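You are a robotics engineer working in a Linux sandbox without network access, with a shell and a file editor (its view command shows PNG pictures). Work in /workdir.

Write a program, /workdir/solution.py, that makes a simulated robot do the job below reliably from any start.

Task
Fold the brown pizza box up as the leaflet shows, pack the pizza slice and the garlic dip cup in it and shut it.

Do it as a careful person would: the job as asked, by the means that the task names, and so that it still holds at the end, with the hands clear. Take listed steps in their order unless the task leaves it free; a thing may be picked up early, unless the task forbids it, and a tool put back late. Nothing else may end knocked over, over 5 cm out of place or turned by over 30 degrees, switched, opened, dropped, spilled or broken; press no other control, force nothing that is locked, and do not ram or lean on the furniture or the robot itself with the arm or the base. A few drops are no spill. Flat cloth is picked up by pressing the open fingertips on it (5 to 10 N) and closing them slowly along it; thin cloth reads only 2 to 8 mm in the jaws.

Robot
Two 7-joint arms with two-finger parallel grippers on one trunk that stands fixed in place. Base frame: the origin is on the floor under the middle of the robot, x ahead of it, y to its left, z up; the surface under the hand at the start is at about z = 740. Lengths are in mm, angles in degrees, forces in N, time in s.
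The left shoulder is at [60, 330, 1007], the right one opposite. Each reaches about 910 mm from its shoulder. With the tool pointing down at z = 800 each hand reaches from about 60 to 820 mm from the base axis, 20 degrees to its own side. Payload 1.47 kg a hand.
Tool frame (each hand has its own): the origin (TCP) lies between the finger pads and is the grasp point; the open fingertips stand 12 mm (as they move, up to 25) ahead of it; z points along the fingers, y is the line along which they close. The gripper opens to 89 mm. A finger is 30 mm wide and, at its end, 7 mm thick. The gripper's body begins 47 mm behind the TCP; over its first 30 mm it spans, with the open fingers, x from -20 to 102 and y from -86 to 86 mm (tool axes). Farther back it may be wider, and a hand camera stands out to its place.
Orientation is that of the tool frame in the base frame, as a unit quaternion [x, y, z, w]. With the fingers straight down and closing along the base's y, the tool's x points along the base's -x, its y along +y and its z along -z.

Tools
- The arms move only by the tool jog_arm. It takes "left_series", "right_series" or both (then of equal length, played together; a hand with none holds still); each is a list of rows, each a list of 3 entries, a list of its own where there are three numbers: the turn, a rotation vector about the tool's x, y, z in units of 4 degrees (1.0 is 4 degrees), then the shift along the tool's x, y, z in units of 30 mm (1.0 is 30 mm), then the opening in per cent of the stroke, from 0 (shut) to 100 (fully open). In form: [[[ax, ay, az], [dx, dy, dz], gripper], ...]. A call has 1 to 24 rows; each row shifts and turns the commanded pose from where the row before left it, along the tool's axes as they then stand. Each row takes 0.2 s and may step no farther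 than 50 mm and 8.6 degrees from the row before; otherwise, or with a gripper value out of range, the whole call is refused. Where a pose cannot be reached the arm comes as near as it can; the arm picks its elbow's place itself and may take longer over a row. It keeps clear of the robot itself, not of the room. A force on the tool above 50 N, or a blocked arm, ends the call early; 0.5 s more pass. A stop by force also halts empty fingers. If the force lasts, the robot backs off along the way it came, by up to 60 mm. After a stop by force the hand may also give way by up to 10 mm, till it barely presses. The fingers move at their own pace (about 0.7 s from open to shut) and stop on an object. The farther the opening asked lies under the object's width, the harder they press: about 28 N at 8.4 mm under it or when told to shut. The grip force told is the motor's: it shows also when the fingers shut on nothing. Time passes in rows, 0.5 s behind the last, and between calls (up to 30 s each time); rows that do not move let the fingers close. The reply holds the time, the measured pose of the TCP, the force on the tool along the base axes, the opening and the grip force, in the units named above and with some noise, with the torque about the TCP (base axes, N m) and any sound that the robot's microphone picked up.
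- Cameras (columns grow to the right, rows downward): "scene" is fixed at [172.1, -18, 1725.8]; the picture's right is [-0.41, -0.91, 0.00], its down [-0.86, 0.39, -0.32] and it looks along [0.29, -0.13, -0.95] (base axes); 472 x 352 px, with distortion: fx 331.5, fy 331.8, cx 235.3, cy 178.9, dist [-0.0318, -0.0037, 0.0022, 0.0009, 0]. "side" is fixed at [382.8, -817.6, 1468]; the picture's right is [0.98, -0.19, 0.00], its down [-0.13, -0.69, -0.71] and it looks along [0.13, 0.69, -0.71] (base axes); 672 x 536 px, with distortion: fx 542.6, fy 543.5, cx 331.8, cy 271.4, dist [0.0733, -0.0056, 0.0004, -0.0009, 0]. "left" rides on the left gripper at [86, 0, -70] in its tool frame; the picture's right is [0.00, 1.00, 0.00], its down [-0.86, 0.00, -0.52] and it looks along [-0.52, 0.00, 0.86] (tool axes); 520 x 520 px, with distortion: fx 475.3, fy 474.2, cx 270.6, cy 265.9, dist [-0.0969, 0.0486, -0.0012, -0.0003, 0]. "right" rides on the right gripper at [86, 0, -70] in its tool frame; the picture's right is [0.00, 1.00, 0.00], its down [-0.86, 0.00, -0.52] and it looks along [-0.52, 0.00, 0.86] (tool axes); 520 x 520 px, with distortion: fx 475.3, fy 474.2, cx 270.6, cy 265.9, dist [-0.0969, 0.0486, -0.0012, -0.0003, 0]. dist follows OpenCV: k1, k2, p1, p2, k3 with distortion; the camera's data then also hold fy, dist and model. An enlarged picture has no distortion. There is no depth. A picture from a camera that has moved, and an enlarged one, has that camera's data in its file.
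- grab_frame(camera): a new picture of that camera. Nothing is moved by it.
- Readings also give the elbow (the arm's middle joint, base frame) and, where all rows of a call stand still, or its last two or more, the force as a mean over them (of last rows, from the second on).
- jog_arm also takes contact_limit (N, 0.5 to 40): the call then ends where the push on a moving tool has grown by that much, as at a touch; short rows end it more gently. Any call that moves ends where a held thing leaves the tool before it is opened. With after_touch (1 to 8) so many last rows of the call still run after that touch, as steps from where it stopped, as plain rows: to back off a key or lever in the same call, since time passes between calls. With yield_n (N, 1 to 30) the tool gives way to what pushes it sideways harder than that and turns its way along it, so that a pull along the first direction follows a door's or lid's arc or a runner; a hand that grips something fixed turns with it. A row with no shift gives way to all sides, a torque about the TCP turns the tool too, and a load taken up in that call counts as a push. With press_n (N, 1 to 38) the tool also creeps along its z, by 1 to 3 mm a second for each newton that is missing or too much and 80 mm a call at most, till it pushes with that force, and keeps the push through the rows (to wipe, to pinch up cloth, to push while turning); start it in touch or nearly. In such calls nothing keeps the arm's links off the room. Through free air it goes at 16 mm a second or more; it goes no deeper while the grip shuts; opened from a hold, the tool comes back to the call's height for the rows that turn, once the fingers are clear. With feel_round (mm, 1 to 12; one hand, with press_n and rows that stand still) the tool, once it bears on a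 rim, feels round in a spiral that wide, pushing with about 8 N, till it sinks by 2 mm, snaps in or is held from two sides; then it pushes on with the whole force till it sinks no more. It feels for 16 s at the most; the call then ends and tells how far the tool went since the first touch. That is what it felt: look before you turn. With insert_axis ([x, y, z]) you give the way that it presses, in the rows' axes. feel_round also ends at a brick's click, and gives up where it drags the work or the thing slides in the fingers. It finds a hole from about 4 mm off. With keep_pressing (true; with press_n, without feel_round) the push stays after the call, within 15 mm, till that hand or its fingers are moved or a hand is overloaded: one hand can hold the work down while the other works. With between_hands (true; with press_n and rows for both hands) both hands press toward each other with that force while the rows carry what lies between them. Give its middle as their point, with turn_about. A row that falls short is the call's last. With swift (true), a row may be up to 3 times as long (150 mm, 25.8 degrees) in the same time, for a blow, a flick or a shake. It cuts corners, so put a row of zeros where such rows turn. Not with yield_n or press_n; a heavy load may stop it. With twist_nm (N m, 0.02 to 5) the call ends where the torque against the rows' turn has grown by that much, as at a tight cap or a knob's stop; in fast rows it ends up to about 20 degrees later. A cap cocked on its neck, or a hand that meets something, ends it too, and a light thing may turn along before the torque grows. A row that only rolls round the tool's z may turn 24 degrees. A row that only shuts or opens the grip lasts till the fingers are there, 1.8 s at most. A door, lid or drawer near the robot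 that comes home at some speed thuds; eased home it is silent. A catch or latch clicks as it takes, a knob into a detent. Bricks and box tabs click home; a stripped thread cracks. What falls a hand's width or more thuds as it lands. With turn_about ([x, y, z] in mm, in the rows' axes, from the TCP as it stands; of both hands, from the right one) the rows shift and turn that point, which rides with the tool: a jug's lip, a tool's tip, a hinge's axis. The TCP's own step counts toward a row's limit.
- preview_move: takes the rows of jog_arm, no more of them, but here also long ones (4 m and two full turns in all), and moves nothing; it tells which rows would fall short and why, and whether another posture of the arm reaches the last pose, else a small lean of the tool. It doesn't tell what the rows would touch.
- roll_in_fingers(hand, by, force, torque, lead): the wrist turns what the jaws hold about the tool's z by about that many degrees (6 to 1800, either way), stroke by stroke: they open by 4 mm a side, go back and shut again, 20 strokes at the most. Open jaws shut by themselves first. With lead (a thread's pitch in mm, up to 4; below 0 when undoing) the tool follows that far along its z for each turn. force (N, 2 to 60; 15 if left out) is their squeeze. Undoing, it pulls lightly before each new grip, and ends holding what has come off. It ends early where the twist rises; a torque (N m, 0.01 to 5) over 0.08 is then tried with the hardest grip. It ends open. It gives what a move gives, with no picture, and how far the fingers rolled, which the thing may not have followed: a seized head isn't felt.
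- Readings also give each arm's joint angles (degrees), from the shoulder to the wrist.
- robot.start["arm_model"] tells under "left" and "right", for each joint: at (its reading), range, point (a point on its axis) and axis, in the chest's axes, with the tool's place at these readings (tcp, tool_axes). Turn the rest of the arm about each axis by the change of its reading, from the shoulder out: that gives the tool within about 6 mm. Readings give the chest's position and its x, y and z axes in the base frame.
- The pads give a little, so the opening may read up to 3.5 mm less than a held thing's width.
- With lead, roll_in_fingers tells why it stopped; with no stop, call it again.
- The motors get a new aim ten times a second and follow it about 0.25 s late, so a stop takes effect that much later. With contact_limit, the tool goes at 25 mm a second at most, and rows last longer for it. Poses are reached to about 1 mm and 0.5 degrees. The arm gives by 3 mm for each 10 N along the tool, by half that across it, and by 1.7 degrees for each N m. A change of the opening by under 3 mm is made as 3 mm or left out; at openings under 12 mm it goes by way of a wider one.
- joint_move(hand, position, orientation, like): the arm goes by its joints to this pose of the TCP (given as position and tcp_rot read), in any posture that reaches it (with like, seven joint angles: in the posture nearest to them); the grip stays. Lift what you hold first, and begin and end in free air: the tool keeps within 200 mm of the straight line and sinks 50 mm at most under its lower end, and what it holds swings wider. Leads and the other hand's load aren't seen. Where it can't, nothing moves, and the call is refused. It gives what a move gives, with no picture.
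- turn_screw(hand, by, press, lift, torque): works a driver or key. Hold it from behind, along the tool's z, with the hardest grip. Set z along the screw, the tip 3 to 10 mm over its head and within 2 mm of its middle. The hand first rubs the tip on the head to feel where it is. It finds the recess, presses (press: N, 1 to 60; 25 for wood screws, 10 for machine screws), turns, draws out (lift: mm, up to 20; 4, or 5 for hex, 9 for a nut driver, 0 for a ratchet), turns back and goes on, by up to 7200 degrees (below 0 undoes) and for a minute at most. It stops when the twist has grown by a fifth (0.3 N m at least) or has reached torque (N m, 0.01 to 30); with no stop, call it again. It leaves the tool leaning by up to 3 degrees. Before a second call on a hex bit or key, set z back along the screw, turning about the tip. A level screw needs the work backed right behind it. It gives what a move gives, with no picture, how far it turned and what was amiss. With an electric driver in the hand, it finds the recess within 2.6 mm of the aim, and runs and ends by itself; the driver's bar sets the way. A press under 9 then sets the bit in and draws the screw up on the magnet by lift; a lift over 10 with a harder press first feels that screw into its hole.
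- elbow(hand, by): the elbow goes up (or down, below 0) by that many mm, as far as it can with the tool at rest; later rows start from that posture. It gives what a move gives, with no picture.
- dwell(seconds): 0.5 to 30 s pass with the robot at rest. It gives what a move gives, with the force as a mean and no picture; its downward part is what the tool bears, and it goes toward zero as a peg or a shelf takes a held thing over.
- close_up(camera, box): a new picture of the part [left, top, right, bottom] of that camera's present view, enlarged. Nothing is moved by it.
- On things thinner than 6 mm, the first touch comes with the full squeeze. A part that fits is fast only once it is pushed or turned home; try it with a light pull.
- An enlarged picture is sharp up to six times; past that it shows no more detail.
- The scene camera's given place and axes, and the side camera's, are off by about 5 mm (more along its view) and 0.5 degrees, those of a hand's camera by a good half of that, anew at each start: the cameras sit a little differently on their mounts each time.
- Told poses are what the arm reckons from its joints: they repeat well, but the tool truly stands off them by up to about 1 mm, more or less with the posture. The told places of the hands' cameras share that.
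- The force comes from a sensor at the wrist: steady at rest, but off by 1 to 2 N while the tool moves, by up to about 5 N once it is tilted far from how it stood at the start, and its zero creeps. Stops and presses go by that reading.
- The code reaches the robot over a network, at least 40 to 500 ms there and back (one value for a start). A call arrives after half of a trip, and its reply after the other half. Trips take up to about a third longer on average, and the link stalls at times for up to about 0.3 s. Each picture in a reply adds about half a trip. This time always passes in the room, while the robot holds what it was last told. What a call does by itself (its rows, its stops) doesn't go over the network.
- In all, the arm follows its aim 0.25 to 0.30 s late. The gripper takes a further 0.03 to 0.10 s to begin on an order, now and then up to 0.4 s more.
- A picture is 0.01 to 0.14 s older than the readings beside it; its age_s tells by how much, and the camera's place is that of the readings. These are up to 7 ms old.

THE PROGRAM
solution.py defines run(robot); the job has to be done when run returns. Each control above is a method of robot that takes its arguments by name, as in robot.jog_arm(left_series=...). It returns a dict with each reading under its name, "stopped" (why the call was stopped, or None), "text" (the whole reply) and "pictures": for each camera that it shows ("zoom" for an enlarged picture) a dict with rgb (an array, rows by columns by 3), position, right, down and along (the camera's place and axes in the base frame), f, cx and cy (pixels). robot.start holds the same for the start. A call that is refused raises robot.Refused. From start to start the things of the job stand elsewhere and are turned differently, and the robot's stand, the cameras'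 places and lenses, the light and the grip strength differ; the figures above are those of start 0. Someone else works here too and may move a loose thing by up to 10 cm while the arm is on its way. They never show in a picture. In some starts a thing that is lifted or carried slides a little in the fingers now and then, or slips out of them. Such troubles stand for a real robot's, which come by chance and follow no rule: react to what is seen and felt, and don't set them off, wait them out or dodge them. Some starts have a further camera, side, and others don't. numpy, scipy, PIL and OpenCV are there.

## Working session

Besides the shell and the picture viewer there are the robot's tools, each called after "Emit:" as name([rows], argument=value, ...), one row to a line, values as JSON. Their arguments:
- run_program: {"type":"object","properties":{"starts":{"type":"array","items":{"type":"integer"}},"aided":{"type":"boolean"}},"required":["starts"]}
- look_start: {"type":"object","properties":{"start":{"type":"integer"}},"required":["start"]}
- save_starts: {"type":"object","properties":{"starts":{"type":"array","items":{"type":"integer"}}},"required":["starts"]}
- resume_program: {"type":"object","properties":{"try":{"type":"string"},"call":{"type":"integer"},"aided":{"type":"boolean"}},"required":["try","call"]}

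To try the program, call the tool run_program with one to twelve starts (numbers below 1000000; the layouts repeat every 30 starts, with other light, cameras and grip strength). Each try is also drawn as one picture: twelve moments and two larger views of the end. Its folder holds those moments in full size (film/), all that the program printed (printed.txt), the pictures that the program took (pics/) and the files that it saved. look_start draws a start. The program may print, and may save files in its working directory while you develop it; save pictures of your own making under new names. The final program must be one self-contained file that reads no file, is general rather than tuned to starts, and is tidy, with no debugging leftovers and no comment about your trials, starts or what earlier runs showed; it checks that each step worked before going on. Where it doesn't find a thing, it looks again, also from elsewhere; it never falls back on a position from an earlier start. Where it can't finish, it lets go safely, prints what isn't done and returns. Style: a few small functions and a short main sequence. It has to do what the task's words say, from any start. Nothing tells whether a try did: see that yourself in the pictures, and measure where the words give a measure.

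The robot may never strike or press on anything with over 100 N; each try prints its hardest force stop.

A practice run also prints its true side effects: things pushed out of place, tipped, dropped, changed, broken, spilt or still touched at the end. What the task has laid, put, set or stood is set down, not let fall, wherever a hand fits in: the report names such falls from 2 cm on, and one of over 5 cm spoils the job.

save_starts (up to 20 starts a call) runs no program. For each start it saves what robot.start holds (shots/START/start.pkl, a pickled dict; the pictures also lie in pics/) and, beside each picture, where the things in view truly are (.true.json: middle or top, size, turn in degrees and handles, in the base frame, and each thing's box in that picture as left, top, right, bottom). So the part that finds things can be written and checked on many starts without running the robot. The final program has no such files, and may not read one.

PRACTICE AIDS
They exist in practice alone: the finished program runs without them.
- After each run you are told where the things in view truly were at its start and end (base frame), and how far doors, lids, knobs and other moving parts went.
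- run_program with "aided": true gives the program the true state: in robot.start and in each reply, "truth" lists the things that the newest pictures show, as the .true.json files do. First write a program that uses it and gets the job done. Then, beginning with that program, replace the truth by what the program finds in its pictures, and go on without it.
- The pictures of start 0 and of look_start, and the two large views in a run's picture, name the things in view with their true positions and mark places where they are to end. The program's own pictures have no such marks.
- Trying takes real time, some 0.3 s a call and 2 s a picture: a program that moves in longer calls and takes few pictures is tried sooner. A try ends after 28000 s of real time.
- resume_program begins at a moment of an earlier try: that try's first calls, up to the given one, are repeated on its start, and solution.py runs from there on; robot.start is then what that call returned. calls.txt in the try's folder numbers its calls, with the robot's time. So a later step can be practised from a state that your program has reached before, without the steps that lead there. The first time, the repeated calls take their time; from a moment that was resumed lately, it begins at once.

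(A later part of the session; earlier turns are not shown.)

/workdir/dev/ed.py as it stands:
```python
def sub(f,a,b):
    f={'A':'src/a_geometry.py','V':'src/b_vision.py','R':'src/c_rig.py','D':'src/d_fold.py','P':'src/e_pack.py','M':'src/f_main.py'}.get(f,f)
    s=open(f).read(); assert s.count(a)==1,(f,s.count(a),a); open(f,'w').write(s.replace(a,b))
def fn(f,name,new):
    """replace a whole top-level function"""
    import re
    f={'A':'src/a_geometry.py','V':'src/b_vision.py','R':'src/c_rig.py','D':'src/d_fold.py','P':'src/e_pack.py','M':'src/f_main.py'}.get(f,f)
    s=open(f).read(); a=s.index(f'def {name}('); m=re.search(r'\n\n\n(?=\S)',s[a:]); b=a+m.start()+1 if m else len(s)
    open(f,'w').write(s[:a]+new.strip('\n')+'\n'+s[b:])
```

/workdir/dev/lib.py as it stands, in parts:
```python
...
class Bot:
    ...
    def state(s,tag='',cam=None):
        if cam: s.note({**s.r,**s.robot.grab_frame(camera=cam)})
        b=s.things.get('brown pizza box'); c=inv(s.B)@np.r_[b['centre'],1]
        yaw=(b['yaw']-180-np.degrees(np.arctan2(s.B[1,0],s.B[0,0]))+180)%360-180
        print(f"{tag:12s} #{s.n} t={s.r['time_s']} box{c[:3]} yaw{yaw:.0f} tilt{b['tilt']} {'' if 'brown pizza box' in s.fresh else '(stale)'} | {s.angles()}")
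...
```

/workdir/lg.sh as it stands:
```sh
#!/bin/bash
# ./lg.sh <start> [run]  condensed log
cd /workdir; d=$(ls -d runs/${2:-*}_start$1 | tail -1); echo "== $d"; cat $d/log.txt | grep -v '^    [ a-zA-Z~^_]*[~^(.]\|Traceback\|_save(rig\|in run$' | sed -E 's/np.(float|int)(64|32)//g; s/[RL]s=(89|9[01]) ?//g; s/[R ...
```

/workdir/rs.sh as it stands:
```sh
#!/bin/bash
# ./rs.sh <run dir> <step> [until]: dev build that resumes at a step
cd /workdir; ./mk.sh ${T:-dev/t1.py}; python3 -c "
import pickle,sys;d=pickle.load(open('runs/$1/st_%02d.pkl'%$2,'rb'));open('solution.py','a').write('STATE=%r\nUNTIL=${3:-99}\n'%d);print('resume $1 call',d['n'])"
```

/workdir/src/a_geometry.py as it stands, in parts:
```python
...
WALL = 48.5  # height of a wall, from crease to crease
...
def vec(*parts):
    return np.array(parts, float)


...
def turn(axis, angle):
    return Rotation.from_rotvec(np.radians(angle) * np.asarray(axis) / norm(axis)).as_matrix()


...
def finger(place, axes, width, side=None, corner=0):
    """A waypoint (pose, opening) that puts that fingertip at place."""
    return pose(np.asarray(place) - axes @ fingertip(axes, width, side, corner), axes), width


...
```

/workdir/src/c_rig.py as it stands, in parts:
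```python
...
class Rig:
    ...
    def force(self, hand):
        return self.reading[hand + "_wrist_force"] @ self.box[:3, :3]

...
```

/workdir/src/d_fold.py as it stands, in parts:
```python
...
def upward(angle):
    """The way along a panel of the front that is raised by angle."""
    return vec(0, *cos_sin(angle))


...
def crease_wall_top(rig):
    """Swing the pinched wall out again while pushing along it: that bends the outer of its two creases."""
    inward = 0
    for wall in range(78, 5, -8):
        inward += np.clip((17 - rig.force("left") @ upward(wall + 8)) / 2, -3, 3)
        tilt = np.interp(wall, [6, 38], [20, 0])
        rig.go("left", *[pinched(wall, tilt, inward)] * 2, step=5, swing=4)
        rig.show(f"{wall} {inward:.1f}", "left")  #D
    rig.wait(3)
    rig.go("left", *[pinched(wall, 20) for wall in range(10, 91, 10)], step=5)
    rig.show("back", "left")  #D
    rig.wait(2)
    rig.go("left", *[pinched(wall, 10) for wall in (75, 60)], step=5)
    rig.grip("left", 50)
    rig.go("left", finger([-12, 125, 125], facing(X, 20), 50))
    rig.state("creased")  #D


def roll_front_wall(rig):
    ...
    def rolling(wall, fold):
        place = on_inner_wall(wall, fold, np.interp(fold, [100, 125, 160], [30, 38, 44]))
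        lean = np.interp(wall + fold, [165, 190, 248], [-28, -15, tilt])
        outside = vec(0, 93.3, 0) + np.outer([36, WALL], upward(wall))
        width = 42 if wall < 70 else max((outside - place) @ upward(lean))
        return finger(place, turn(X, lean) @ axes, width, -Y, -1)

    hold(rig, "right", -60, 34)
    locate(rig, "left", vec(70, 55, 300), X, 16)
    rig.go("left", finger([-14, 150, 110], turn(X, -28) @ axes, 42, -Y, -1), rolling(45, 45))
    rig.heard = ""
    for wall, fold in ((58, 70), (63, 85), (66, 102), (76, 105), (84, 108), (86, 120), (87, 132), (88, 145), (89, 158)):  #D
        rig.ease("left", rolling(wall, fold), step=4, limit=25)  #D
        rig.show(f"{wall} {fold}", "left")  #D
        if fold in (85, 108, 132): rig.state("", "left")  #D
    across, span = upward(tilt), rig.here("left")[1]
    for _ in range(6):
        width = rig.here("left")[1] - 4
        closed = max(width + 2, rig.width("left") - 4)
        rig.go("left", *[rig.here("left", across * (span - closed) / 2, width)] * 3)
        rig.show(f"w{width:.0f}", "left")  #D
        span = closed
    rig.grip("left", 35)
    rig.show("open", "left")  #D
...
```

```bash
cd /workdir && ./lg.sh 13 | sed -n '/STEP 6/,$p' | grep -v '^ #\|^ z=' | sed -E 's/[RL]s=8[2-8] //g; s/[RL]fe=8[2-8] //g' | head -34;  ./lg.sh 2 | sed -n '/STEP 7/,$p' | grep -v '^ #\|^ z=' | sed -E 's/[RL]s=8[2-8] //g; s/[RL]fe=8[2-8] //g'; ./lg.sh 2 | sed -n '/STEP 3/,/STEP 4/p' | grep -v '^ z='
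```

```text
STEP 6 front wall #130 t=225 at [412. -211.5] 2
locate 84 #132 t=228 box[0.3 -0.] yaw0.2 | 
 lift z0=-0.2 at=-1.1 F0=[0.1 -0.1 1.] F=[-0.1 12.6 3.7]
released #144 t=247 box[0.3 -1.] yaw0.2 | wt=5 iw=14 
edge L p[-2. 144.6 20.3] F[-0.1 0.4 0.8] g88.8 | wt=6 iw=14 
hook L p[-0.3 115.6 54.3] e[1.7 2.2 -0.3] F[-0.1 4.4 2.] g88.8 | fw=6 wt=21 iw=45 
hooked L p[-4.8 133.3 54.9] e[1.6 0.3 0.1] F[0.8 2.3 0.8] g30.9 | fw=8 wt=20 iw=57 
pinched L p[-4.6 144.3 45.] e[1.6 1.9 1.6] F[-0.8 6.7 6.7] g3.1 | wt=18 iw=72 
up L p[-4.8 89.9 97.5] e[1.4 -1.6 6.7] F[-0.3 3. 10.7] g3.1 | fw=90 wt=4 iw=-4 
78 3.0 L p[-4.7 99. 96.8] e[1.5 -2.8 10.1] F[-2.1 3.8 15.8] g3.1 | fw=80 wt=6 iw=5 
70 3.4 L p[-4.9 106.6 94.8] e[1.3 -1.7 10.3] F[-3.3 6.4 18.4] g3.1 | fw=72 wt=8 iw=11 
62 2.1 L p[-4.7 114.8 91.4] e[1.5 -0.4 8.5] F[-2.9 8.2 17.2] g3.1 | fw=62 wt=10 iw=19 
54 1.1 L p[-4.7 122.4 86.4] e[1.5 0.6 6.3] F[-2.8 8.1 13.1] g3.1 | fw=52 wt=12 iw=27 
46 1.9 L p[-4.7 129.7 79.7] e[1.5 3.4 4.5] F[-3.2 11.4 12.6] g3.1 | fw=41 wt=14 iw=36 
38 2.0 L p[-4.4 133.9 74.7] e[1.8 3.3 4.3] F[-3.1 12. 11.1] g3.1 | fw=34 wt=16 iw=42 
30 2.3 L p[-4.5 134.4 67.2] e[1.7 4. 2.3] F[-0.7 9.7 8.2] g3.1 | fw=25 wt=18 iw=53 
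22 4.5 L p[-4.4 133.8 58.9] e[1.8 6.2 0.9] F[-1.6 11.1 8.] g3.1 | fw=16 wt=21 iw=65 
14 6.4 L p[-4.6 131.6 50.] e[1.6 7.4 -1.2] F[-1.4 12.5 6.3] g3.1 | fw=7 wt=21 iw=78 
6 8.1 L p[-4.6 128.6 41.8] e[1.6 8.4 -2.6] F[-1.3 14.4 5.8] g3.1 | wt=21 iw=91 
back L p[-4.1 78.5 94.3] e[2.2 -0.4 5.7] F[0.7 3.9 12.] g3.1 | fw=85 wt=6 iw=20 
creased #166 t=291 box[1.2 -2.] yaw0.2 | fw=43 wt=8 iw=39 
STEP 7 inner wall #166 t=291 at [411.7 -211.] 2
locate 15 #168 t=292 box[1.1 -0.3] yaw0.2 | fw=43 wt=8 iw=39 
58 70 L p[-5.4 130.1 86.9] e[0.7 0.3 -0.3] F[-0.1 0.2 2.] g42.4 | fw=47 wt=14 iw=76 
63 85 L p[-5.9 117.7 80.9] e[0.2 0.8 -0.1] F[-0.8 0.2 2.2] g42.4 | fw=53 wt=16 iw=83 
66 102 L p[-5.9 107.9 72.9] e[0.2 0.2 0.8] F[-0.9 0.3 4.1] g42.4 | Ls=81 fw=61 wt=18 iw=91 
76 105 L p[-5.7 94.4 71.5] e[0.4 0.4 0.6] F[-1. 0.8 3.7] g38.4 | Lfe=98 fw=75 wt=17 iw=93 
84 108 L p[-5.6 84.6 69.] e[0.5 0. 1.7] F[-1.6 0.2 4.7] g38.4 | Lfe=110 fw=84 wt=17 iw=93 
86 120 L p[-5.4 79.6 59.9] e[0.7 0.7 0.4] F[0.4 0.1 3.1] g37.6 | fw=88 wt=19 iw=105 
87 132 L p[-5.5 76.7 53.6] e[0.7 -0. 0.6] F[0.1 -0.7 3.6] g37.6 | fw=89 wt=18 iw=115 
88 145 L p[-6. 76. 45.9] e[0.2 -0.9 -0.5] F[0. -3. 1.8] g38.0 | fw=90 wt=18 iw=122 
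89 158 L p[-6.4 76.5 42.] e[-0.1 -2.3 1.5] F[0.6 -5.2 3.1] g34.0 | fw=90 wt=23 iw=126 
w29 L p[-6.4 78. 39.4] e[-0.2 -1.8 -1.3] F[-0. -4. 1.1] g31.9 | fw=90 wt=27 iw=127 
w25 L p[-6.4 80.4 37.4] e[-0.1 -1. -3.6] F[1.2 -5.5 0.7] g28.8 | fw=90 wt=33 iw=126 
STEP 7 inner wall #165 t=303 at [463.6 -213.1] -1
locate 21 #167 t=304 box[1.9 0.1] yaw0.3 | fw=42 wt=48 
58 70 L p[-6.4 129.1 86.9] e[-0.4 -0.7 -0.3] F[-0.3 0.9 0.8] g42.0 | fw=58 wt=69 iw=2 
63 85 L p[-6.2 116.8 80.8] e[-0.1 -0.1 -0.2] F[0.8 1.1 0.9] g42.0 | fw=63 wt=79 iw=3 
66 102 L p[-6.5 106.3 73.4] e[-0.5 -1.4 1.3] F[0.3 0.9 3.6] g42.5 | fw=69 wt=88 iw=5 
76 105 L p[-6.3 93.4 71.6] e[-0.2 -0.5 0.7] F[-0.6 1.4 3.5] g39.6 | Rfe=98 Lfe=104 fw=79 wt=91 iw=6 
84 108 L p[-6.2 84. 68.8] e[-0.1 -0.5 1.5] F[-0.1 1.2 4.4] g39.6 | Ls=92 Rfe=104 Lfe=111 fw=87 wt=93 iw=6 
86 120 L p[-5.4 78.1 68.7] e[0.8 -0.8 9.2] F[-4.1 5.5 14.1] g43.7 | Ls=92 Lfe=111 fw=87 wt=92 iw=9 
87 132 L p[-4.5 73.7 67.4] e[1.6 -3. 14.4] F[-4. 5.8 21.7] g48.5 | Ls=92 Lfe=110 fw=87 wt=90 iw=12 
88 145 L p[-3.2 69.6 64.8] e[3. -7.3 18.4] F[-0.7 -1.4 23.5] g53.5 | Ls=92 Lfe=110 fw=87 wt=88 iw=14 
89 158 L p[-3.3 80.3 47.4] e[3. 1.5 6.9] F[1.3 4. 11.9] g37.2 | Lfe=99 fw=90 wt=93 iw=4 
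w29 L p[-3. 81.1 47.5] e[3.3 2.3 7.] F[-1.2 6.4 12.6] g34.3 | Rfe=96 Lfe=97 fw=91 wt=92 iw=4 
w25 L p[-3.2 82. 47.7] e[3.1 1.8 6.9] F[-1.1 6.7 12.6] g33.1 | Rfe=96 Lfe=97 fw=91 wt=92 iw=4 
w21 L p[-3.2 82. 47.7] e[3.1 1.2 6.8] F[0.5 5. 11.7] g33.1 | Rfe=96 Lfe=96 fw=91 wt=92 iw=4 
w17 L p[-3.2 81.9 47.7] e[3.1 1.1 6.8] F[0.7 5.1 11.6] g33.1 | Rfe=96 Lfe=96 fw=91 wt=92 iw=4 
w13 L p[-3.2 81.9 47.7] e[3.1 1.1 6.8] F[0.6 4.9 11.5] g33.1 | Rfe=96 Lfe=96 fw=91 wt=92 iw=4 
w9 L p[-3.2 81.9 47.7] e[3.1 1.1 6.8] F[0.6 4.8 11.5] g33.1 | Rfe=96 Lfe=96 fw=91 wt=92 iw=4 
open L p[-3.1 81.1 50.8] e[3.2 0.3 9.9] F[-0.5 0.8 4.6] g39.1 | fw=88 wt=91 iw=5 
top L p[-3.5 87.6 81.3] F[-0.8 0.4 2.2] g0.0 | fw=59 wt=96 iw=7 
top L p[-3.4 87.1 80.9] e[0.1 -0.5 2.1] F[-1.3 0.1 4.6] g0.0 | fw=60 wt=97 iw=7 
top L p[-3.6 86.7 78.9] e[-0.1 -0.9 2.6] F[-1.4 -0.3 5.] g0.0 | fw=60 wt=100 iw=7 
top L p[-3.3 86.3 77.5] e[0.2 -1.3 3.7] F[-1.8 0.4 6.6] g0.0 | fw=60 wt=102 iw=7 
 line 795, in roll_front_wall
<run_path>.Trouble: the tabs do not click in

STEP 3 far side wall #75 t=130 at [467. -212.7] 0
locate 41 #77 t=131 box[0.3 0.8] yaw-0.3 | Rs=92 
 standing 47
 lift z0=0.2 at=-1.6 F0=[0.7 -0.6 0.] F=[11.8 -1. 3.1]
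released #89 t=151 box[-2.7 0.8] yaw-1.3 | Rs=92 Ls=14 
edge R p[85.9 -22.2 23.] F[1.6 -0.2 -0.6] g88.8 | Rs=92 Ls=15 
hook R p[56.7 -21.6 56.2] e[1.2 0.5 -0.] F[4.5 -0. -1.5] g88.8 | Rs=92 Ls=70 
 140 R p[12.3 -21.7 51.1] e[1.9 0.5 2.1] F[1.5 -0.1 4.6] g88.8 | Rs=92 Ls=133 
 146 R p[11.1 -21.7 49.2] e[3.1 0.5 3.2] F[2.3 -0.6 6.6] g88.8 | Rs=92 Ls=136 
 151 R p[9.5 -22. 47.5] e[3.6 0.2 4.7] F[2.4 0.5 9.] g89.3 | Rs=92 Ls=138 
 157 R p[8.8 -21.5 44.9] e[4.7 0.7 5.5] F[3.1 0.2 10.2] g89.3 | Rs=92 Ls=142 
 162 R p[8.1 -21.1 43.] e[5.5 1.1 7.1] F[3.6 1.3 13.2] g89.5 | Rs=92 Ls=145 
bent R p[7.6 -21. 41.7] e[5. 1.2 5.8] F[3.5 1.3 12.] g89.5 | Rs=92 Ls=147 
locate 41 #102 t=176 box[0.7 1.1] yaw-0.5 | Rs=92 Ls=86 
 standing 86
STEP 4 near front ear #102 t=176 at [463.3 -213.1] -1
```

```bash
cd /workdir && cat > /tmp/e.py <<'EOF'
import sys; sys.path.insert(0,'dev')
from ed import *
sub('D','''        inward += np.clip((17 - rig.force("left") @ upward(wall + 8)) / 2, -3, 3)
''','''        force = np.interp(wall, [6, 22, 38], [16, 26, 35])
        inward += np.clip(.55 * (force - rig.force("left") @ upward(wall + 8)), -6, 6)
''')
sub('D','''        lean = np.interp(wall + fold, [165, 190, 248], [-28, -15, tilt])
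        outside = vec(0, 93.3, 0) + np.outer([36, WALL], upward(wall))
        width = 42 if wall < 70 else max((outside - place) @ upward(lean))
        return finger(place, turn(X, lean) @ axes, width, -Y, -1)
''','''        lean = np.interp(wall + fold, [160, 190, 248], [-32, -15, tilt])
        gap, across, out = vec(0, 93.3, 0) + WALL * upward(wall) - place, upward(lean), upward(wall - 90)
        width = max(gap @ across, gap @ out / (across @ out), 42 * (wall < 70))
        return finger(place, turn(X, lean) @ axes, width, -Y, -1)
''')
sub('D','turn(X, -28) @ axes, 42, -Y, -1), rolling(45, 45))','turn(X, -32) @ axes, 42, -Y, -1), rolling(40, 45))')
sub('D','((58, 70), (63, 85), (66, 102), (76, 105), (84, 108), (86, 120), (87, 132), (88, 145), (89, 158))','((56, 70), (63, 94), (75, 83), (87, 72), (87, 90), (87, 105), (87, 120), (88, 132), (88, 145), (89, 158))')
sub('D','''        if fold in (85, 108, 132): rig.state("", "left")  #D
''','')
EOF
python3 /tmp/e.py && ./rs.sh 055_start13 6 9; cat > sh.sh <<'EOF'
#!/bin/bash
cd /workdir; ./lg.sh $1 $2 | grep -v '^ #\|^ z=' | sed -E 's/[RL]s=8[4-8] //g; s/[RL][fb]e=8[2-8] //g'
EOF
chmod +x sh.sh
```

```text
resume 055_start13 call 130
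```

Emit:
resume_program(try="055_start13", call=130, aided=true)

```text
start 13: the program ran to its end; ended at 387 s after 96 calls; force stops 0; side effects: none; picture: runs/056_start13/film.png
truly, at the start (base frame, mm): brown pizza box middle [369.0, -182.0, 741.0], turned -178.0 degrees; pizza slice middle [493.0, 158.0, 750.0], turned 92.0 degrees; brown pizza box inside top [369.0, -183.0, 743.0], turned -178.0 degrees; garlic dip cup middle [434.0, 63.0, 752.0], turned -105.0 degrees; pizza box leaflet middle [728.0, -173.0, 873.0], turned -72.0 degrees; brown pizza box left back ear middle [484.0, -293.0, 741.0], turned to 0.0 degrees (shut 90.0, open 0.0); brown pizza box inner wall middle [363.0, -12.0, 741.0], turned to 0.0 degrees (shut 90.0, open 0.0); brown pizza box wall top middle [364.0, -39.0, 741.0], turned to -0.0 degrees (shut 90.0, open 0.0); brown pizza box left front ear middle [475.0, -60.0, 741.0], turned to -0.0 degrees (shut 90.0, open 0.0); brown pizza box left side middle [480.0, -178.0, 741.0], turned to 0.0 degrees (shut 90.0, open 0.0); brown pizza box left lid wing middle [478.0, -407.0, 741.0], turned to 0.0 degrees (shut 90.0, open 0.0); brown pizza box front wall middle [365.0, -66.0, 741.0], turned to -0.0 degrees (shut 90.0, open 0.0); brown pizza box back wall middle [373.0, -297.0, 741.0], turned to -0.0 degrees (shut 90.0, open 0.0); brown pizza box lid middle [377.0, -408.0, 741.0], turned to 0.0 degrees (shut 90.0, open 0.0); brown pizza box right front ear middle [254.0, -68.0, 741.0], turned to -0.0 degrees (shut 90.0, open 0.0); brown pizza box lid flap middle [381.0, -514.0, 741.0], turned to 0.0 degrees (shut 90.0, open 0.0)
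truly, at the end (base frame, mm): brown pizza box middle [451.0, -115.0, 742.0], turned 180.0 degrees; pizza slice middle [493.0, 158.0, 750.0], turned 92.0 degrees; brown pizza box inside top [451.0, -117.0, 743.0], turned 180.0 degrees; garlic dip cup middle [434.0, 63.0, 752.0], turned -105.0 degrees
truly, parts that move: brown pizza box left back ear turns from 90 (shut) to 0 (open) degrees: 0 at the start, -27.9 to 0.1 on the way, -11.9 at the end; brown pizza box inner wall turns from 90 (shut) to 0 (open) degrees: 0 at the start, -2.8 to 106.7 on the way, 97.4 at the end; brown pizza box wall top turns from 90 (shut) to 0 (open) degrees: -0 at the start, -0 to 96.9 on the way, 81.7 at the end; brown pizza box left front ear turns from 90 (shut) to 0 (open) degrees: -0 at the start, -27.9 to 143.5 on the way, 89.6 at the end; brown pizza box left side turns from 90 (shut) to 0 (open) degrees: 0 at the start, 0 to 146.7 on the way, 88.8 at the end; brown pizza box left lid wing turns from 90 (shut) to 0 (open) degrees: 0 at the start, 0 to 0.3 on the way, 0.3 at the end; brown pizza box front wall turns from 90 (shut) to 0 (open) degrees: -0 at the start, -0.1 to 90.5 on the way, 89.5 at the end; brown pizza box back wall turns from 90 (shut) to 0 (open) degrees: -0 at the start, -1.8 to 0.5 on the way, -1.1 at the end
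```

```bash
cd /workdir && ./sh.sh 13
```

```text
== runs/056_start13
STEP 6 front wall #130 t=225 at [412. -211.5] 2
locate 77 #132 t=228 box[0.6 -0.5] yaw0.3 | 
 lift z0=-0.4 at=-1.7 F0=[-0.1 -0.1 0.8] F=[-1.4 12.8 4.3]
released #144 t=248 box[0.6 -1.5] yaw0.3 | wt=6 iw=13 
edge L p[-1.6 144.3 20.4] F[0.4 0.2 0.6] g88.8 | wt=6 iw=13 
hook L p[-0.9 114.8 55.] e[0.7 1.8 0.3] F[-0.6 4.1 2.4] g88.8 | fw=5 wt=23 iw=44 
hooked L p[-5.1 134.6 54.2] e[1.2 1.6 -0.6] F[0.7 2.3 1.] g30.0 | fw=8 wt=22 iw=53 
pinched L p[-5. 144.3 45.4] e[1.2 1.9 2.] F[-0.5 4.5 6.4] g2.7 | wt=23 iw=66 
up L p[-5. 91.3 97.4] e[1.2 -0.2 6.6] F[-0.5 2.8 11.3] g2.7 | Ls=83 fw=88 wt=5 iw=-3 
78 6.0 L p[-5.1 98.8 96.9] e[1.1 -2.4 13.1] F[-2.4 4.4 19.9] g2.7 | Ls=83 fw=80 wt=7 iw=3 
70 12.0 L p[-5.1 101.6 95.9] e[1.1 -3.8 19.5] F[-5.4 7.5 30.5] g3.1 | Ls=83 fw=77 wt=9 iw=4 
62 14.1 L p[-4.8 108.5 91.3] e[1.4 -1. 19.] F[-6.1 12. 32.] g3.1 | Ls=83 fw=68 wt=12 iw=10 
54 14.7 L p[-4.2 118.1 84.4] e[2. 4.3 15.3] F[-7. 18.9 31.2] g3.1 | Ls=83 fw=56 wt=18 iw=18 
46 13.9 L p[-4.1 126.5 76.6] e[2.2 8.6 10.] F[-7.7 23.4 26.] g3.1 | Ls=83 fw=42 wt=22 iw=28 
38 14.0 L p[-3.7 132.6 67.8] e[2.5 11.5 4.8] F[-5.1 23.3 18.2] g3.1 | Ls=83 fw=30 wt=25 iw=38 
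30 14.5 L p[-3.1 132. 61.2] e[3.1 12.1 2.4] F[-2.4 21.9 14.1] g3.1 | Ls=83 fw=22 wt=31 iw=45 
22 14.5 L p[-3. 129.7 53.9] e[3.3 11.3 -0.4] F[-1.5 18.3 8.9] g3.1 | Ls=83 fw=12 wt=53 iw=37 
14 14.9 L p[-3.3 126.3 48.1] e[3. 10.3 -1.] F[-0.3 15.1 6.3] g3.1 | Ls=83 fw=6 wt=71 iw=30 
6 14.8 L p[-3.4 122.9 42.2] e[2.9 9.4 -1.5] F[0.8 13.1 4.6] g3.1 | Ls=83 wt=83 iw=29 
back L p[-4.9 81.2 89.3] e[1.3 2.4 0.7] F[2.2 3.7 2.1] g2.7 | Ls=82 fw=80 wt=32 iw=-2 
creased #166 t=291 box[0.6 -2.5] yaw0.3 | Ls=82 fw=39 wt=40 iw=11 
STEP 7 inner wall #166 t=291 at [411.3 -210.6] 2
locate 15 #168 t=293 box[1.2 0.4] yaw0.0 | Ls=82 fw=39 wt=40 iw=11 
56 70 L p[-6. 133. 85.3] e[0.1 -0.2 0.6] F[-1.2 0.4 0.6] g41.6 | Ls=81 fw=56 wt=53 iw=18 
63 94 L p[-5.8 114.9 74.9] e[0.3 0.1 0.8] F[-1.4 0.7 1.1] g41.6 | Ls=81 fw=63 wt=66 iw=26 
75 83 L p[-5.8 103.8 78.5] e[0.3 0.2 0.2] F[-1.1 1.2 0.6] g39.3 | Ls=81 fw=74 wt=59 iw=24 
87 72 L p[-5.4 94.4 79.8] e[0.7 0.8 0.8] F[-0.8 2.6 2.] g39.3 | Ls=81 fw=85 wt=52 iw=20 
87 90 L p[-6.1 87.9 73.5] e[0.1 0.2 0.1] F[-1.2 1. 0.9] g38.9 | Ls=83 fw=87 wt=59 iw=31 
87 105 L p[-6.4 82.5 69.2] e[-0.3 -0.4 1.4] F[-0.4 1. 2.4] g38.9 | fw=87 wt=69 iw=34 
87 120 L p[-5.9 77.9 60.3] e[0.2 -0.4 1.3] F[-1. 0.4 3.3] g38.9 | fw=89 wt=79 iw=39 
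88 132 L p[-6.1 75.8 53.6] e[0.1 -0.2 1.] F[-0.7 -0.3 2.8] g38.9 | fw=88 wt=87 iw=42 
88 145 L p[-6.1 76.4 48.5] F[1.2 -0.3 1.4] g36.8 | fw=88 wt=96 iw=45 
89 158 L p[-6.8 78.4 40.9] F[0.1 -1.3 2.5] g34.9 | fw=89 wt=97 iw=58 
w29 L p[-7.2 79.9 41.6] F[-0.8 0.8 3.] g29.6 | fw=90 wt=89 iw=71 
w25 L p[-7.1 80.7 42.2] e[0.1 -1.2 0.2] F[0.8 -2.4 0.4] g27.3 | fw=90 wt=84 iw=79 
w21 L p[-7.1 82.1 42.7] e[0.2 -1.7 0.3] F[0.9 -2.5 0.4] g23.5 | fw=90 wt=76 iw=91 
w17 L p[-6.7 85.4 43.3] e[0.5 -0.3 0.5] F[0.8 0.2 3.1] g17.6 | fw=90 wt=69 iw=107 
w13 L p[-7.5 86.7 42.7] F[0.8 -1.5 -0.5] g15.1 | fw=90 wt=76 iw=104 
w9 L p[-7.5 87. 42.9] e[0. -1.7 -0.2] F[1.8 -4.7 -2.1] g14.5 | fw=90 wt=76 iw=105 
open L p[-7.6 87.5 43.2] e[-0.1 -1.2 0.1] F[0.2 -0.1 0.7] g35.3 | fw=90 wt=77 iw=102 
 >> heard: click, click
top L p[-3.4 88.2 77.7] F[-0.1 -0.6 0.4] g0.0 | fw=90 wt=81 iw=98 
STEP 8 make room for the lid #190 t=326 at [410.8 -213.4] 2
survey 188 #201 t=343 box[-0.6 1.9] yaw-0.1 | 
place ((43.25), (450), (-130), 0, (44.0))
locate 94 #203 t=349 box[-0.3 1.9] yaw-0.4 | fw=90 wt=81 iw=98 
press L p[-0.3 43.6 29.3] F[-3.7 3.2 9.4] g50.4 R p[1.5 -192.7 30.3] F[-1.8 0.2 9.8] g50.4 | fw=90 wt=81 iw=98 
slid L p[52.3 145.2 30.1] F[-4. -6.5 7.3] g49.6 R p[44.9 -83.7 30.2] F[-0. -0.3 9.3] g50.4 | fw=89 wt=82 iw=97 bw=-2 lid=1
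slid #218 t=376 box[-9.3 -10.4] yaw0.3 | fw=90 wt=82 iw=97 bw=-1 lid=1
survey 138 #226 t=387 box[-0.8 1.9] yaw0.7 | 
place ((43.25), (450), (-130), 0, (44.0))
STEP 9 near back ear #226 t=387 at [451.7 -116.9] -1
```

```bash
cd /workdir; wc -l src/*.py; cat src/a_geometry.py src/c_rig.py
```

```text
  127 src/a_geometry.py
  175 src/b_vision.py
  275 src/c_rig.py
  272 src/d_fold.py
  123 src/e_pack.py
   14 src/f_main.py
  986 total
"""Fold a flat pizza box as its leaflet shows, pack the slice and the dip cup, and shut it.

Lengths are in mm, angles in degrees, forces in N. Unless said otherwise, places are in the box
frame: its origin is on the table under the middle of the base, X points to the far side wall,
Y to the front wall and Z up.
"""
import re

import cv2
import numpy as np
from numpy.linalg import inv, norm
from scipy.optimize import least_squares
from scipy.spatial.transform import Rotation

X, Y, Z = np.eye(3)
HANDS = ("left", "right")
TABLE = 740.0  # height of the table in the base frame
STROKE = 88.8  # full opening of a gripper
CARD = 2.6  # thickness of the card
WALL = 48.5  # height of a wall, from crease to crease

# The far half of each panel of the flat blank; the near half is its mirror image.
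PANELS = {
    "base": [(0, -91.5), (86.5, -91.5), (86.5, 91.5), (0, 91.5)],
    "sides": [(86.5, -89), (135, -89), (135, 89), (86.5, 89)],
    "front ears": [(90, 89), (133, 89), (133, 128.5), (123, 148.5), (90, 148.5)],
    "back ears": [(90, -89), (90, -143), (123, -143), (133.5, -123), (133.5, -89)],
    "front wall": [(0, 91.5), (87.5, 91.5), (87.5, 141), (0, 141)],
    "inner wall": [(0, 141), (84, 141), (81, 193), (65, 193), (63, 196), (33, 196), (31, 193), (0, 193)],
    "slots": [(29.5, 83), (29.5, 88), (66, 88), (66, 83)],  # holes in the base, for the tabs
    "lid": [(0, -91.5), (0, -313), (83, -313), (83, -140), (86.5, -140), (86.5, -91.5)],
    "wings": [(83, -145), (83, -306), (123, -290), (123, -190), (114, -172), (106, -160), (97, -150.5)],
    "flap": [(0, -313), (0, -353), (66, -353), (78, -313)],
}

# Length, width and height; where each goes in the box, and which way the hand then faces.
FOOD = {
    "pizza slice": {"size": (110, 54, 20), "place": (-32, -6), "azimuth": -90, "opening": 51},
    "dip cup": {"size": (48, 48, 24), "place": (36, -6), "azimuth": 0, "opening": 44},
}


class Trouble(Exception):
    """A step did not work out."""


# ---------------------------------------------------------------- geometry

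def vec(*parts):
    return np.array(parts, float)


def cos_sin(angle):
    return np.cos(np.radians(angle)), np.sin(np.radians(angle))


def turn(axis, angle):
    return Rotation.from_rotvec(np.radians(angle) * np.asarray(axis) / norm(axis)).as_matrix()


def pose(place, axes=np.eye(3)):
    return np.vstack([np.c_[axes, place], [0, 0, 0, 1]])


def on_table(x, y, yaw):
    return pose([x, y, TABLE], turn(Z, yaw))


def apply(frame, points):
    return np.asarray(points, float) @ frame[:3, :3].T + frame[:3, 3]


def rotvec(frame):
    return Rotation.from_matrix(frame[:3, :3]).as_rotvec(degrees=True)


def glide(start, end, step, swing):
    """Poses from start to end, at most step mm and swing degrees apart."""
    shift, spin = end[:3, 3] - start[:3, 3], rotvec(inv(start) @ end)
    count = max(1, int(np.ceil(max(norm(shift) / step, norm(spin) / swing) - 1e-6)))
    return [pose(start[:3, 3] + t * shift,
                 start[:3, :3] @ Rotation.from_rotvec(t * spin, degrees=True).as_matrix())
            for t in np.arange(1, count + 1) / count]


def facing(side, lean):
    """Tool axes: fingers down, camera toward side, the hand leaning away from that side."""
    c, s = cos_sin(lean)
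    x, z = side * c + Z * s, side * s - Z * c
    return np.c_[x, np.cross(z, x), z]


def fingertip(axes, width, side=None, corner=0):
    """In tool axes: the pad's end on the finger toward side (else midway), at a corner (-1, 0, 1)."""
    ahead = np.interp(width / STROKE, [0, .12, .25, .5, .75, 1], [24.3, 25, 25.2, 23.7, 19.4, 12.5])
    return vec(15 * corner, 0 if side is None else np.sign(axes[:, 1] @ side) * width / 2, ahead)


def finger(place, axes, width, side=None, corner=0):
    """A waypoint (pose, opening) that puts that fingertip at place."""
    return pose(np.asarray(place) - axes @ fingertip(axes, width, side, corner), axes), width


def covers(panels, points):
    """Which of the points lie on the named panels of the flat blank."""
    shapes = [np.float32(PANELS[name]) for name in panels]
    return np.array([any(cv2.pointPolygonTest(shape, (abs(x), y), False) >= 0 for shape in shapes)
                     for x, y in points[:, :2].tolist()])


def outline(flat):
    """Points round the flat panels, their outward normals, and which lie at a raised panel's foot."""
    points, normals, holes = [], [], []
    for name in flat:
        for start, end in zip(np.array(PANELS[name]), np.roll(PANELS[name], -1, 0)):
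            length = norm(end - start)
            way = np.r_[end - start, 0] / length
            for along in np.arange(1.5, length - 1.4, .5 if length < 6 else 3):
                points.append(np.r_[start, 0] + along * way)
                normals.append(np.cross(way, Z))
                holes.append(name == "slots")
    points, normals = (np.vstack([v, np.multiply(v, [-1, 1, 1])]) for v in (points, normals))
    holes = np.tile(holes, 2)
    keep = holes | ~covers(flat, points + 4 * normals)
    foot = ~holes & covers(set(PANELS) - set(flat), points + normals)
    return (points + normals * foot[:, None] * CARD / 2)[keep], normals[keep], foot[keep]


# ---------------------------------------------------------------- the robot

INWARD = {"left": -Y, "right": Y}
CAMERA = vec(86, 0, -70)  # in the tool frame; it looks straight down when the hand leans by LEVEL
LEVEL = 31


class Rig:
    """The robot, and what it knows of the box. A waypoint is a pose and an opening."""

    def __init__(self, robot):
        self.robot, self.reading = robot, dict(robot.start)
        self.box, self.flat = on_table(*IDEAL, 0), set(PANELS)
        self.fix = {hand: np.zeros(6) for hand in HANDS}
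        self.aim = {hand: (self.measured(hand), min(self.width(hand), STROKE)) for hand in HANDS}
        self.holding = ()  # which hand pins the card, and where
        self.pinned = False  # whether the box was seen since that hand came down
        self.heard = ""

    def call(self, control, **arguments):
        reply = getattr(self.robot, control)(**arguments)
        self.reading.update(reply)
        self.heard += "".join(line for line in reply["text"].splitlines() if line.startswith("heard"))
        self.note(control, reply)  #D
        return reply

    def measured(self, hand):
        return pose(self.reading[hand + "_position"],
                    Rotation.from_quat(self.reading[hand + "_tcp_rot"]).as_matrix())

    def point(self, hand, tip):
        """Where a point of the tool is."""
        return apply(inv(self.box) @ self.measured(hand), tip)

    def force(self, hand):
        return self.reading[hand + "_wrist_force"] @ self.box[:3, :3]

    def width(self, hand):
        return self.reading[hand + "_grip_width"]

    def here(self, hand, shift=(0, 0, 0), width=None):
        """The waypoint that the hand was last sent to, shifted or with another opening."""
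        frame, opening = self.aim[hand]
        return pose(shift) @ inv(self.box) @ frame, opening if width is None else width

    def move(self, ways, step=40, swing=8, **options):
        """Take each hand through its waypoints. Returns whether a touch ended the move."""
        legs = {hand: [self.aim[hand]] for hand in ways}
        for hand, way in ways.items():
            for frame, width in way:
                start, opening = legs[hand][-1]
                poses = glide(start, self.box @ frame, step, swing)
                legs[hand] += zip(poses, np.linspace(opening, width, len(poses) + 1)[1:])
        row, rows = 1, max(map(len, legs.values()))
        while row < rows:
            parts = {hand: (leg + leg[-1:] * rows)[row:min(row + 24, rows)] for hand, leg in legs.items()}
            reply = self.call("jog_arm", **options, **{
                hand + "_series": series(self.aim[hand][0], part) for hand, part in parts.items()})
            stopped = reply["stopped"]
            done = int(re.search(r"row (\d+)", stopped)[1]) if stopped and "row " in stopped else 24
            for hand, part in parts.items():
                frame, width = part[:done][-1]
                self.aim[hand] = (self.measured(hand) if stopped or "press_n" in options else frame), width
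                if "out of reach" in reply["text"] and norm((self.measured(hand) - frame)[:3, 3]) > 8:
                    self.aim[hand] = self.measured(hand), width
                    raise Trouble(f"the {hand} arm does not reach")
            if stopped and "as much as was asked" in stopped:
                return True
            if stopped and "left the tool" not in stopped:
                raise Trouble(stopped)
            row += done
        return False

    def go(self, hand, *way, **options):
        return self.move({hand: way}, **options)

    def ease(self, hand, *way, limit=20, **options):
        """A move in touch with the card, which must not meet much resistance."""
        if self.go(hand, *way, contact_limit=limit, **options):
            self.show("RESIST", hand)  #D
            raise Trouble(f"something resists the {hand} hand")

    def nudge(self, hand, shift, **options):
        return self.go(hand, self.here(hand, shift), **options)

    def grip(self, hand, width):
        self.go(hand, *[self.here(hand, width=width)] * 4)

    def wait(self, seconds):
        self.call("dwell", seconds=seconds)

    def settle(self, hand):
        """In free air the hand is where it was sent: reckon on from there."""
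        self.aim[hand] = self.measured(hand), self.aim[hand][1]

    def picture(self, hand):
        data = self.call("grab_frame", camera=hand)["pictures"][hand]
        self.settle(hand)
        return Picture(data, self.fix[hand])

    def give(self, hand, tip):
        """How far a point of the tool yields to a force (3 x 3, mm per N): joints, then wrist."""
        model, chain, levers = self.robot.start["arm_model"][hand], np.eye(4), []
        tool = self.measured(hand)
        point = apply(tool, tip) - self.reading["chest position"]
        for place, axis, angle, start in zip(model["point"], model["axis"],
                                             self.reading[hand + "_joint angles"], model["at"]):
            levers.append(np.cross(chain[:3, :3] @ axis, point - apply(chain, place)))
            axes = turn(axis, angle - start)
            chain = chain @ pose(place - axes @ place, axes)
        levers, offset = np.array(levers), tool[:3, :3] @ tip
        joints = levers.T @ np.diag([.3, .9, 1.6, 1, 0, 1.8, 3.2]) @ levers * 1e-6
        wrist = (.127 * np.eye(3) + .116 * np.outer(tool[:3, 2], tool[:3, 2])
                 + 19e-6 * (offset @ offset * np.eye(3) - np.outer(offset, offset)))
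        return self.box[:3, :3].T @ (joints + wrist) @ self.box[:3, :3]

    def push(self, hand, tip, shift, force):
        """Shift a point of the tool while bringing the force on it to force."""
        self.nudge(hand, shift - self.give(hand, tip) @ (force - self.force(hand)), step=3)


def series(start, waypoints):
    """Rows for jog_arm."""
    rows = []
    for frame, width in waypoints:
        step, start = inv(start) @ frame, frame
        rows.append([(rotvec(step) / 4).tolist(), (step[:3, 3] / 30).tolist(),
                     float(np.clip(100 * width / STROKE, 0, 100))])
    return rows


def view(eye, side, lean=LEVEL):
    """The waypoint that puts a hand's camera at eye."""
    axes = facing(side, lean)
    return pose(eye - axes @ CAMERA, axes), STROKE


# ---------------------------------------------------------------- finding and placing the box

POSTURE = {"left": [25, 0, -30, 80, 30, 100, -90], "right": [60, -5, -60, 70, 20, 105, -90]}


def go_high(rig, hand, x=500, y=0):
    """Take a hand straight up, then by its joints to a lookout, in the arm's usual posture."""
    frame, _ = view(vec(x, y + (200 if hand == "left" else -330), TABLE + 600), INWARD[hand])
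    rig.nudge(hand, Z * max(0, TABLE + 380 - rig.aim[hand][0][2, 3]))
    rig.call("joint_move", hand=hand, position=frame[:3, 3].tolist(), like=POSTURE[hand],
             orientation=Rotation.from_matrix(frame[:3, :3]).as_quat().tolist())
    rig.aim[hand] = frame, rig.aim[hand][1]
    rig.grip(hand, STROKE)


def survey(rig):
    """Look over the table from high up and find the box; returns the pictures."""
    let_go(rig, *rig.holding[:1])
    pictures = []
    for x, y in ((500, 0), (420, 90), (560, -90)):
        for hand in HANDS:
            go_high(rig, hand, x, y)
        pictures += [rig.picture(hand) for hand in HANDS]
        box = find_box(table_map(pictures, "brown"), rig.flat)
        if box is not None:
            rig.box, support = fit_box(pictures, box, rig.flat, (16, 8, 5))
            rig.state(f"survey {support:.0f}")  #D
            if support > 10:
                return pictures
    raise Trouble("the box is not to be seen")


def locate(rig, hand, eye, side=None, lean=LEVEL):
    """Look down from eye and correct the box frame; returns the picture."""
    if rig.reading[hand + "_joint angles"][5] < 0:  # the wrist has flipped over
        print("   flipped", hand)  #D
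        go_high(rig, hand)
    for shift in (0 * Z, 50 * Z):
        rig.go(hand, view(eye + shift, INWARD[hand] if side is None else side, lean))
        picture = rig.picture(hand)
        box, support = fit_box([picture], rig.box, rig.flat, doubt=(3, 3, .5) if rig.pinned else (20, 20, 5))
        if support > 6:
            rig.box, rig.pinned = box, bool(rig.holding)
        rig.state(f"{'locate' if support > 6 else 'MISSED'} {support:.0f}")  #D
        if support > 6 or rig.pinned:
            return picture
    raise Trouble("the box is not where it was")


def calibrate(rig):
    """Work out how the hand cameras sit, from views of the flat blank with the hands turned."""
    pictures = []
    for left, right in ((view(vec(0, 110, 300), -Y), view(vec(0, -240, 300), Y)),
                        (view(vec(110, 120, 270), X, 8), view(vec(110, -230, 270), X, 8)),
                        (view(vec(0, 190, 250), -Y, 55), view(vec(0, -300, 250), Y, 55))):
        rig.move({"left": [left], "right": [right]})
        pictures += [rig.picture(hand) for hand in HANDS]
    box, support = fit_box(pictures, rig.box, rig.flat, (12, 6, 3, 2), fixes=list(rig.fix.values()))
    if support < 150:
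        for fix in rig.fix.values():
            fix[:] = 0
        raise Trouble("the blank is not where it was")
    rig.box = box
    rig.state(f"calib {support:.0f} {rig.fix}")  #D


def touch_down(rig, hand, y, width, lean):
    """Set both fingertips on the card, on the box's middle line; returns their tool point."""
    axes = facing(INWARD[hand], lean)
    tip = fingertip(axes, width, None, -1)
    rig.go(hand, finger([0, y, 130], axes, width, None, -1), finger([0, y, 65], axes, width, None, -1))
    rig.ease(hand, finger([0, y, 10], axes, width, None, -1), limit=5)
    if not rig.nudge(hand, -18 * Z, step=3, contact_limit=3):
        raise Trouble("no card under the fingers")
    return tip


def press(rig, force, ways, **options):
    """Bear down with force through the waypoints; with two hands, both must lean alike."""
    down = -rig.aim[next(iter(ways))][0][2, :3]
    rig.move(ways, press_n=force, insert_axis=down.tolist(), **options)


def let_go(rig, *hands):
    """Take hands off the card without dragging it along."""
    rig.holding, rig.pinned = (), False
    for hand in hands:
        rig.nudge(hand, rig.give(hand, vec(-15, 0, 22)) @ rig.force(hand) + 2 * Z, step=3)
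        rig.nudge(hand, 20 * Z)
        rig.settle(hand)
        rig.nudge(hand, 90 * Z)


def make_room(rig):
    """Slide the box under the fingertips of both hands to where they can work on it."""
    for attempt in range(7):
        odd = table_map(survey(rig), "odd")
        shift = inv(rig.box) @ best_place(odd, rig.box, rig.flat)
        if norm(shift[:3, 3]) < 16 + 3 * attempt and norm(rotvec(shift)) < 5:
            return
        travel = max(norm(apply(shift, y * Y) - y * Y) for y in (40, -190))
        share = min(1.3, 150 / travel)  # the card lags behind the fingers
        shift = pose(share * shift[:3, 3], turn(Z, share * rotvec(shift)[2]))
        locate(rig, "right", vec(0, -190, 330))
        touch_down(rig, "right", -190, 50, 40)
        touch_down(rig, "left", 40, 50, 40)
        press(rig, 9, {hand: [rig.here(hand)] * 3 for hand in HANDS})
        rig.show("press")  #D
        press(rig, 9, {hand: [(shift @ rig.here(hand)[0], 50)] for hand in HANDS}, step=6, swing=1.5)
        rig.show("slid")  #D
        rig.box = rig.box @ shift
        let_go(rig, *HANDS)
        rig.state("slid", "right")  #D
    raise Trouble("the box does not slide")


def hold(rig, hand, y, force, width=44, lean=45):
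    """Have a hand pin the card to the table, unless it does so already."""
    if rig.holding == (hand, y):
        return
    release(rig)
    tip = touch_down(rig, hand, y, width, lean)
    for _ in range(4):
        now = rig.force(hand)
        if abs(force - now[2]) < 3 and norm(now[:2]) < 2.5:
            break
        rig.push(hand, tip, 0 * Z, min(force, now[2] + 16) * Z)
    press(rig, force, {hand: [rig.here(hand)] * 3}, keep_pressing=True)
    rig.holding = hand, y
    rig.show("hold", hand)  #D


def release(rig):
    """Let go of the card and draw both hands back to their own ends of it."""
    let_go(rig, *rig.holding[:1])
    rig.move({"left": [view(vec(0, 130, 300), -Y)], "right": [view(vec(0, -330, 330), Y)]})
```

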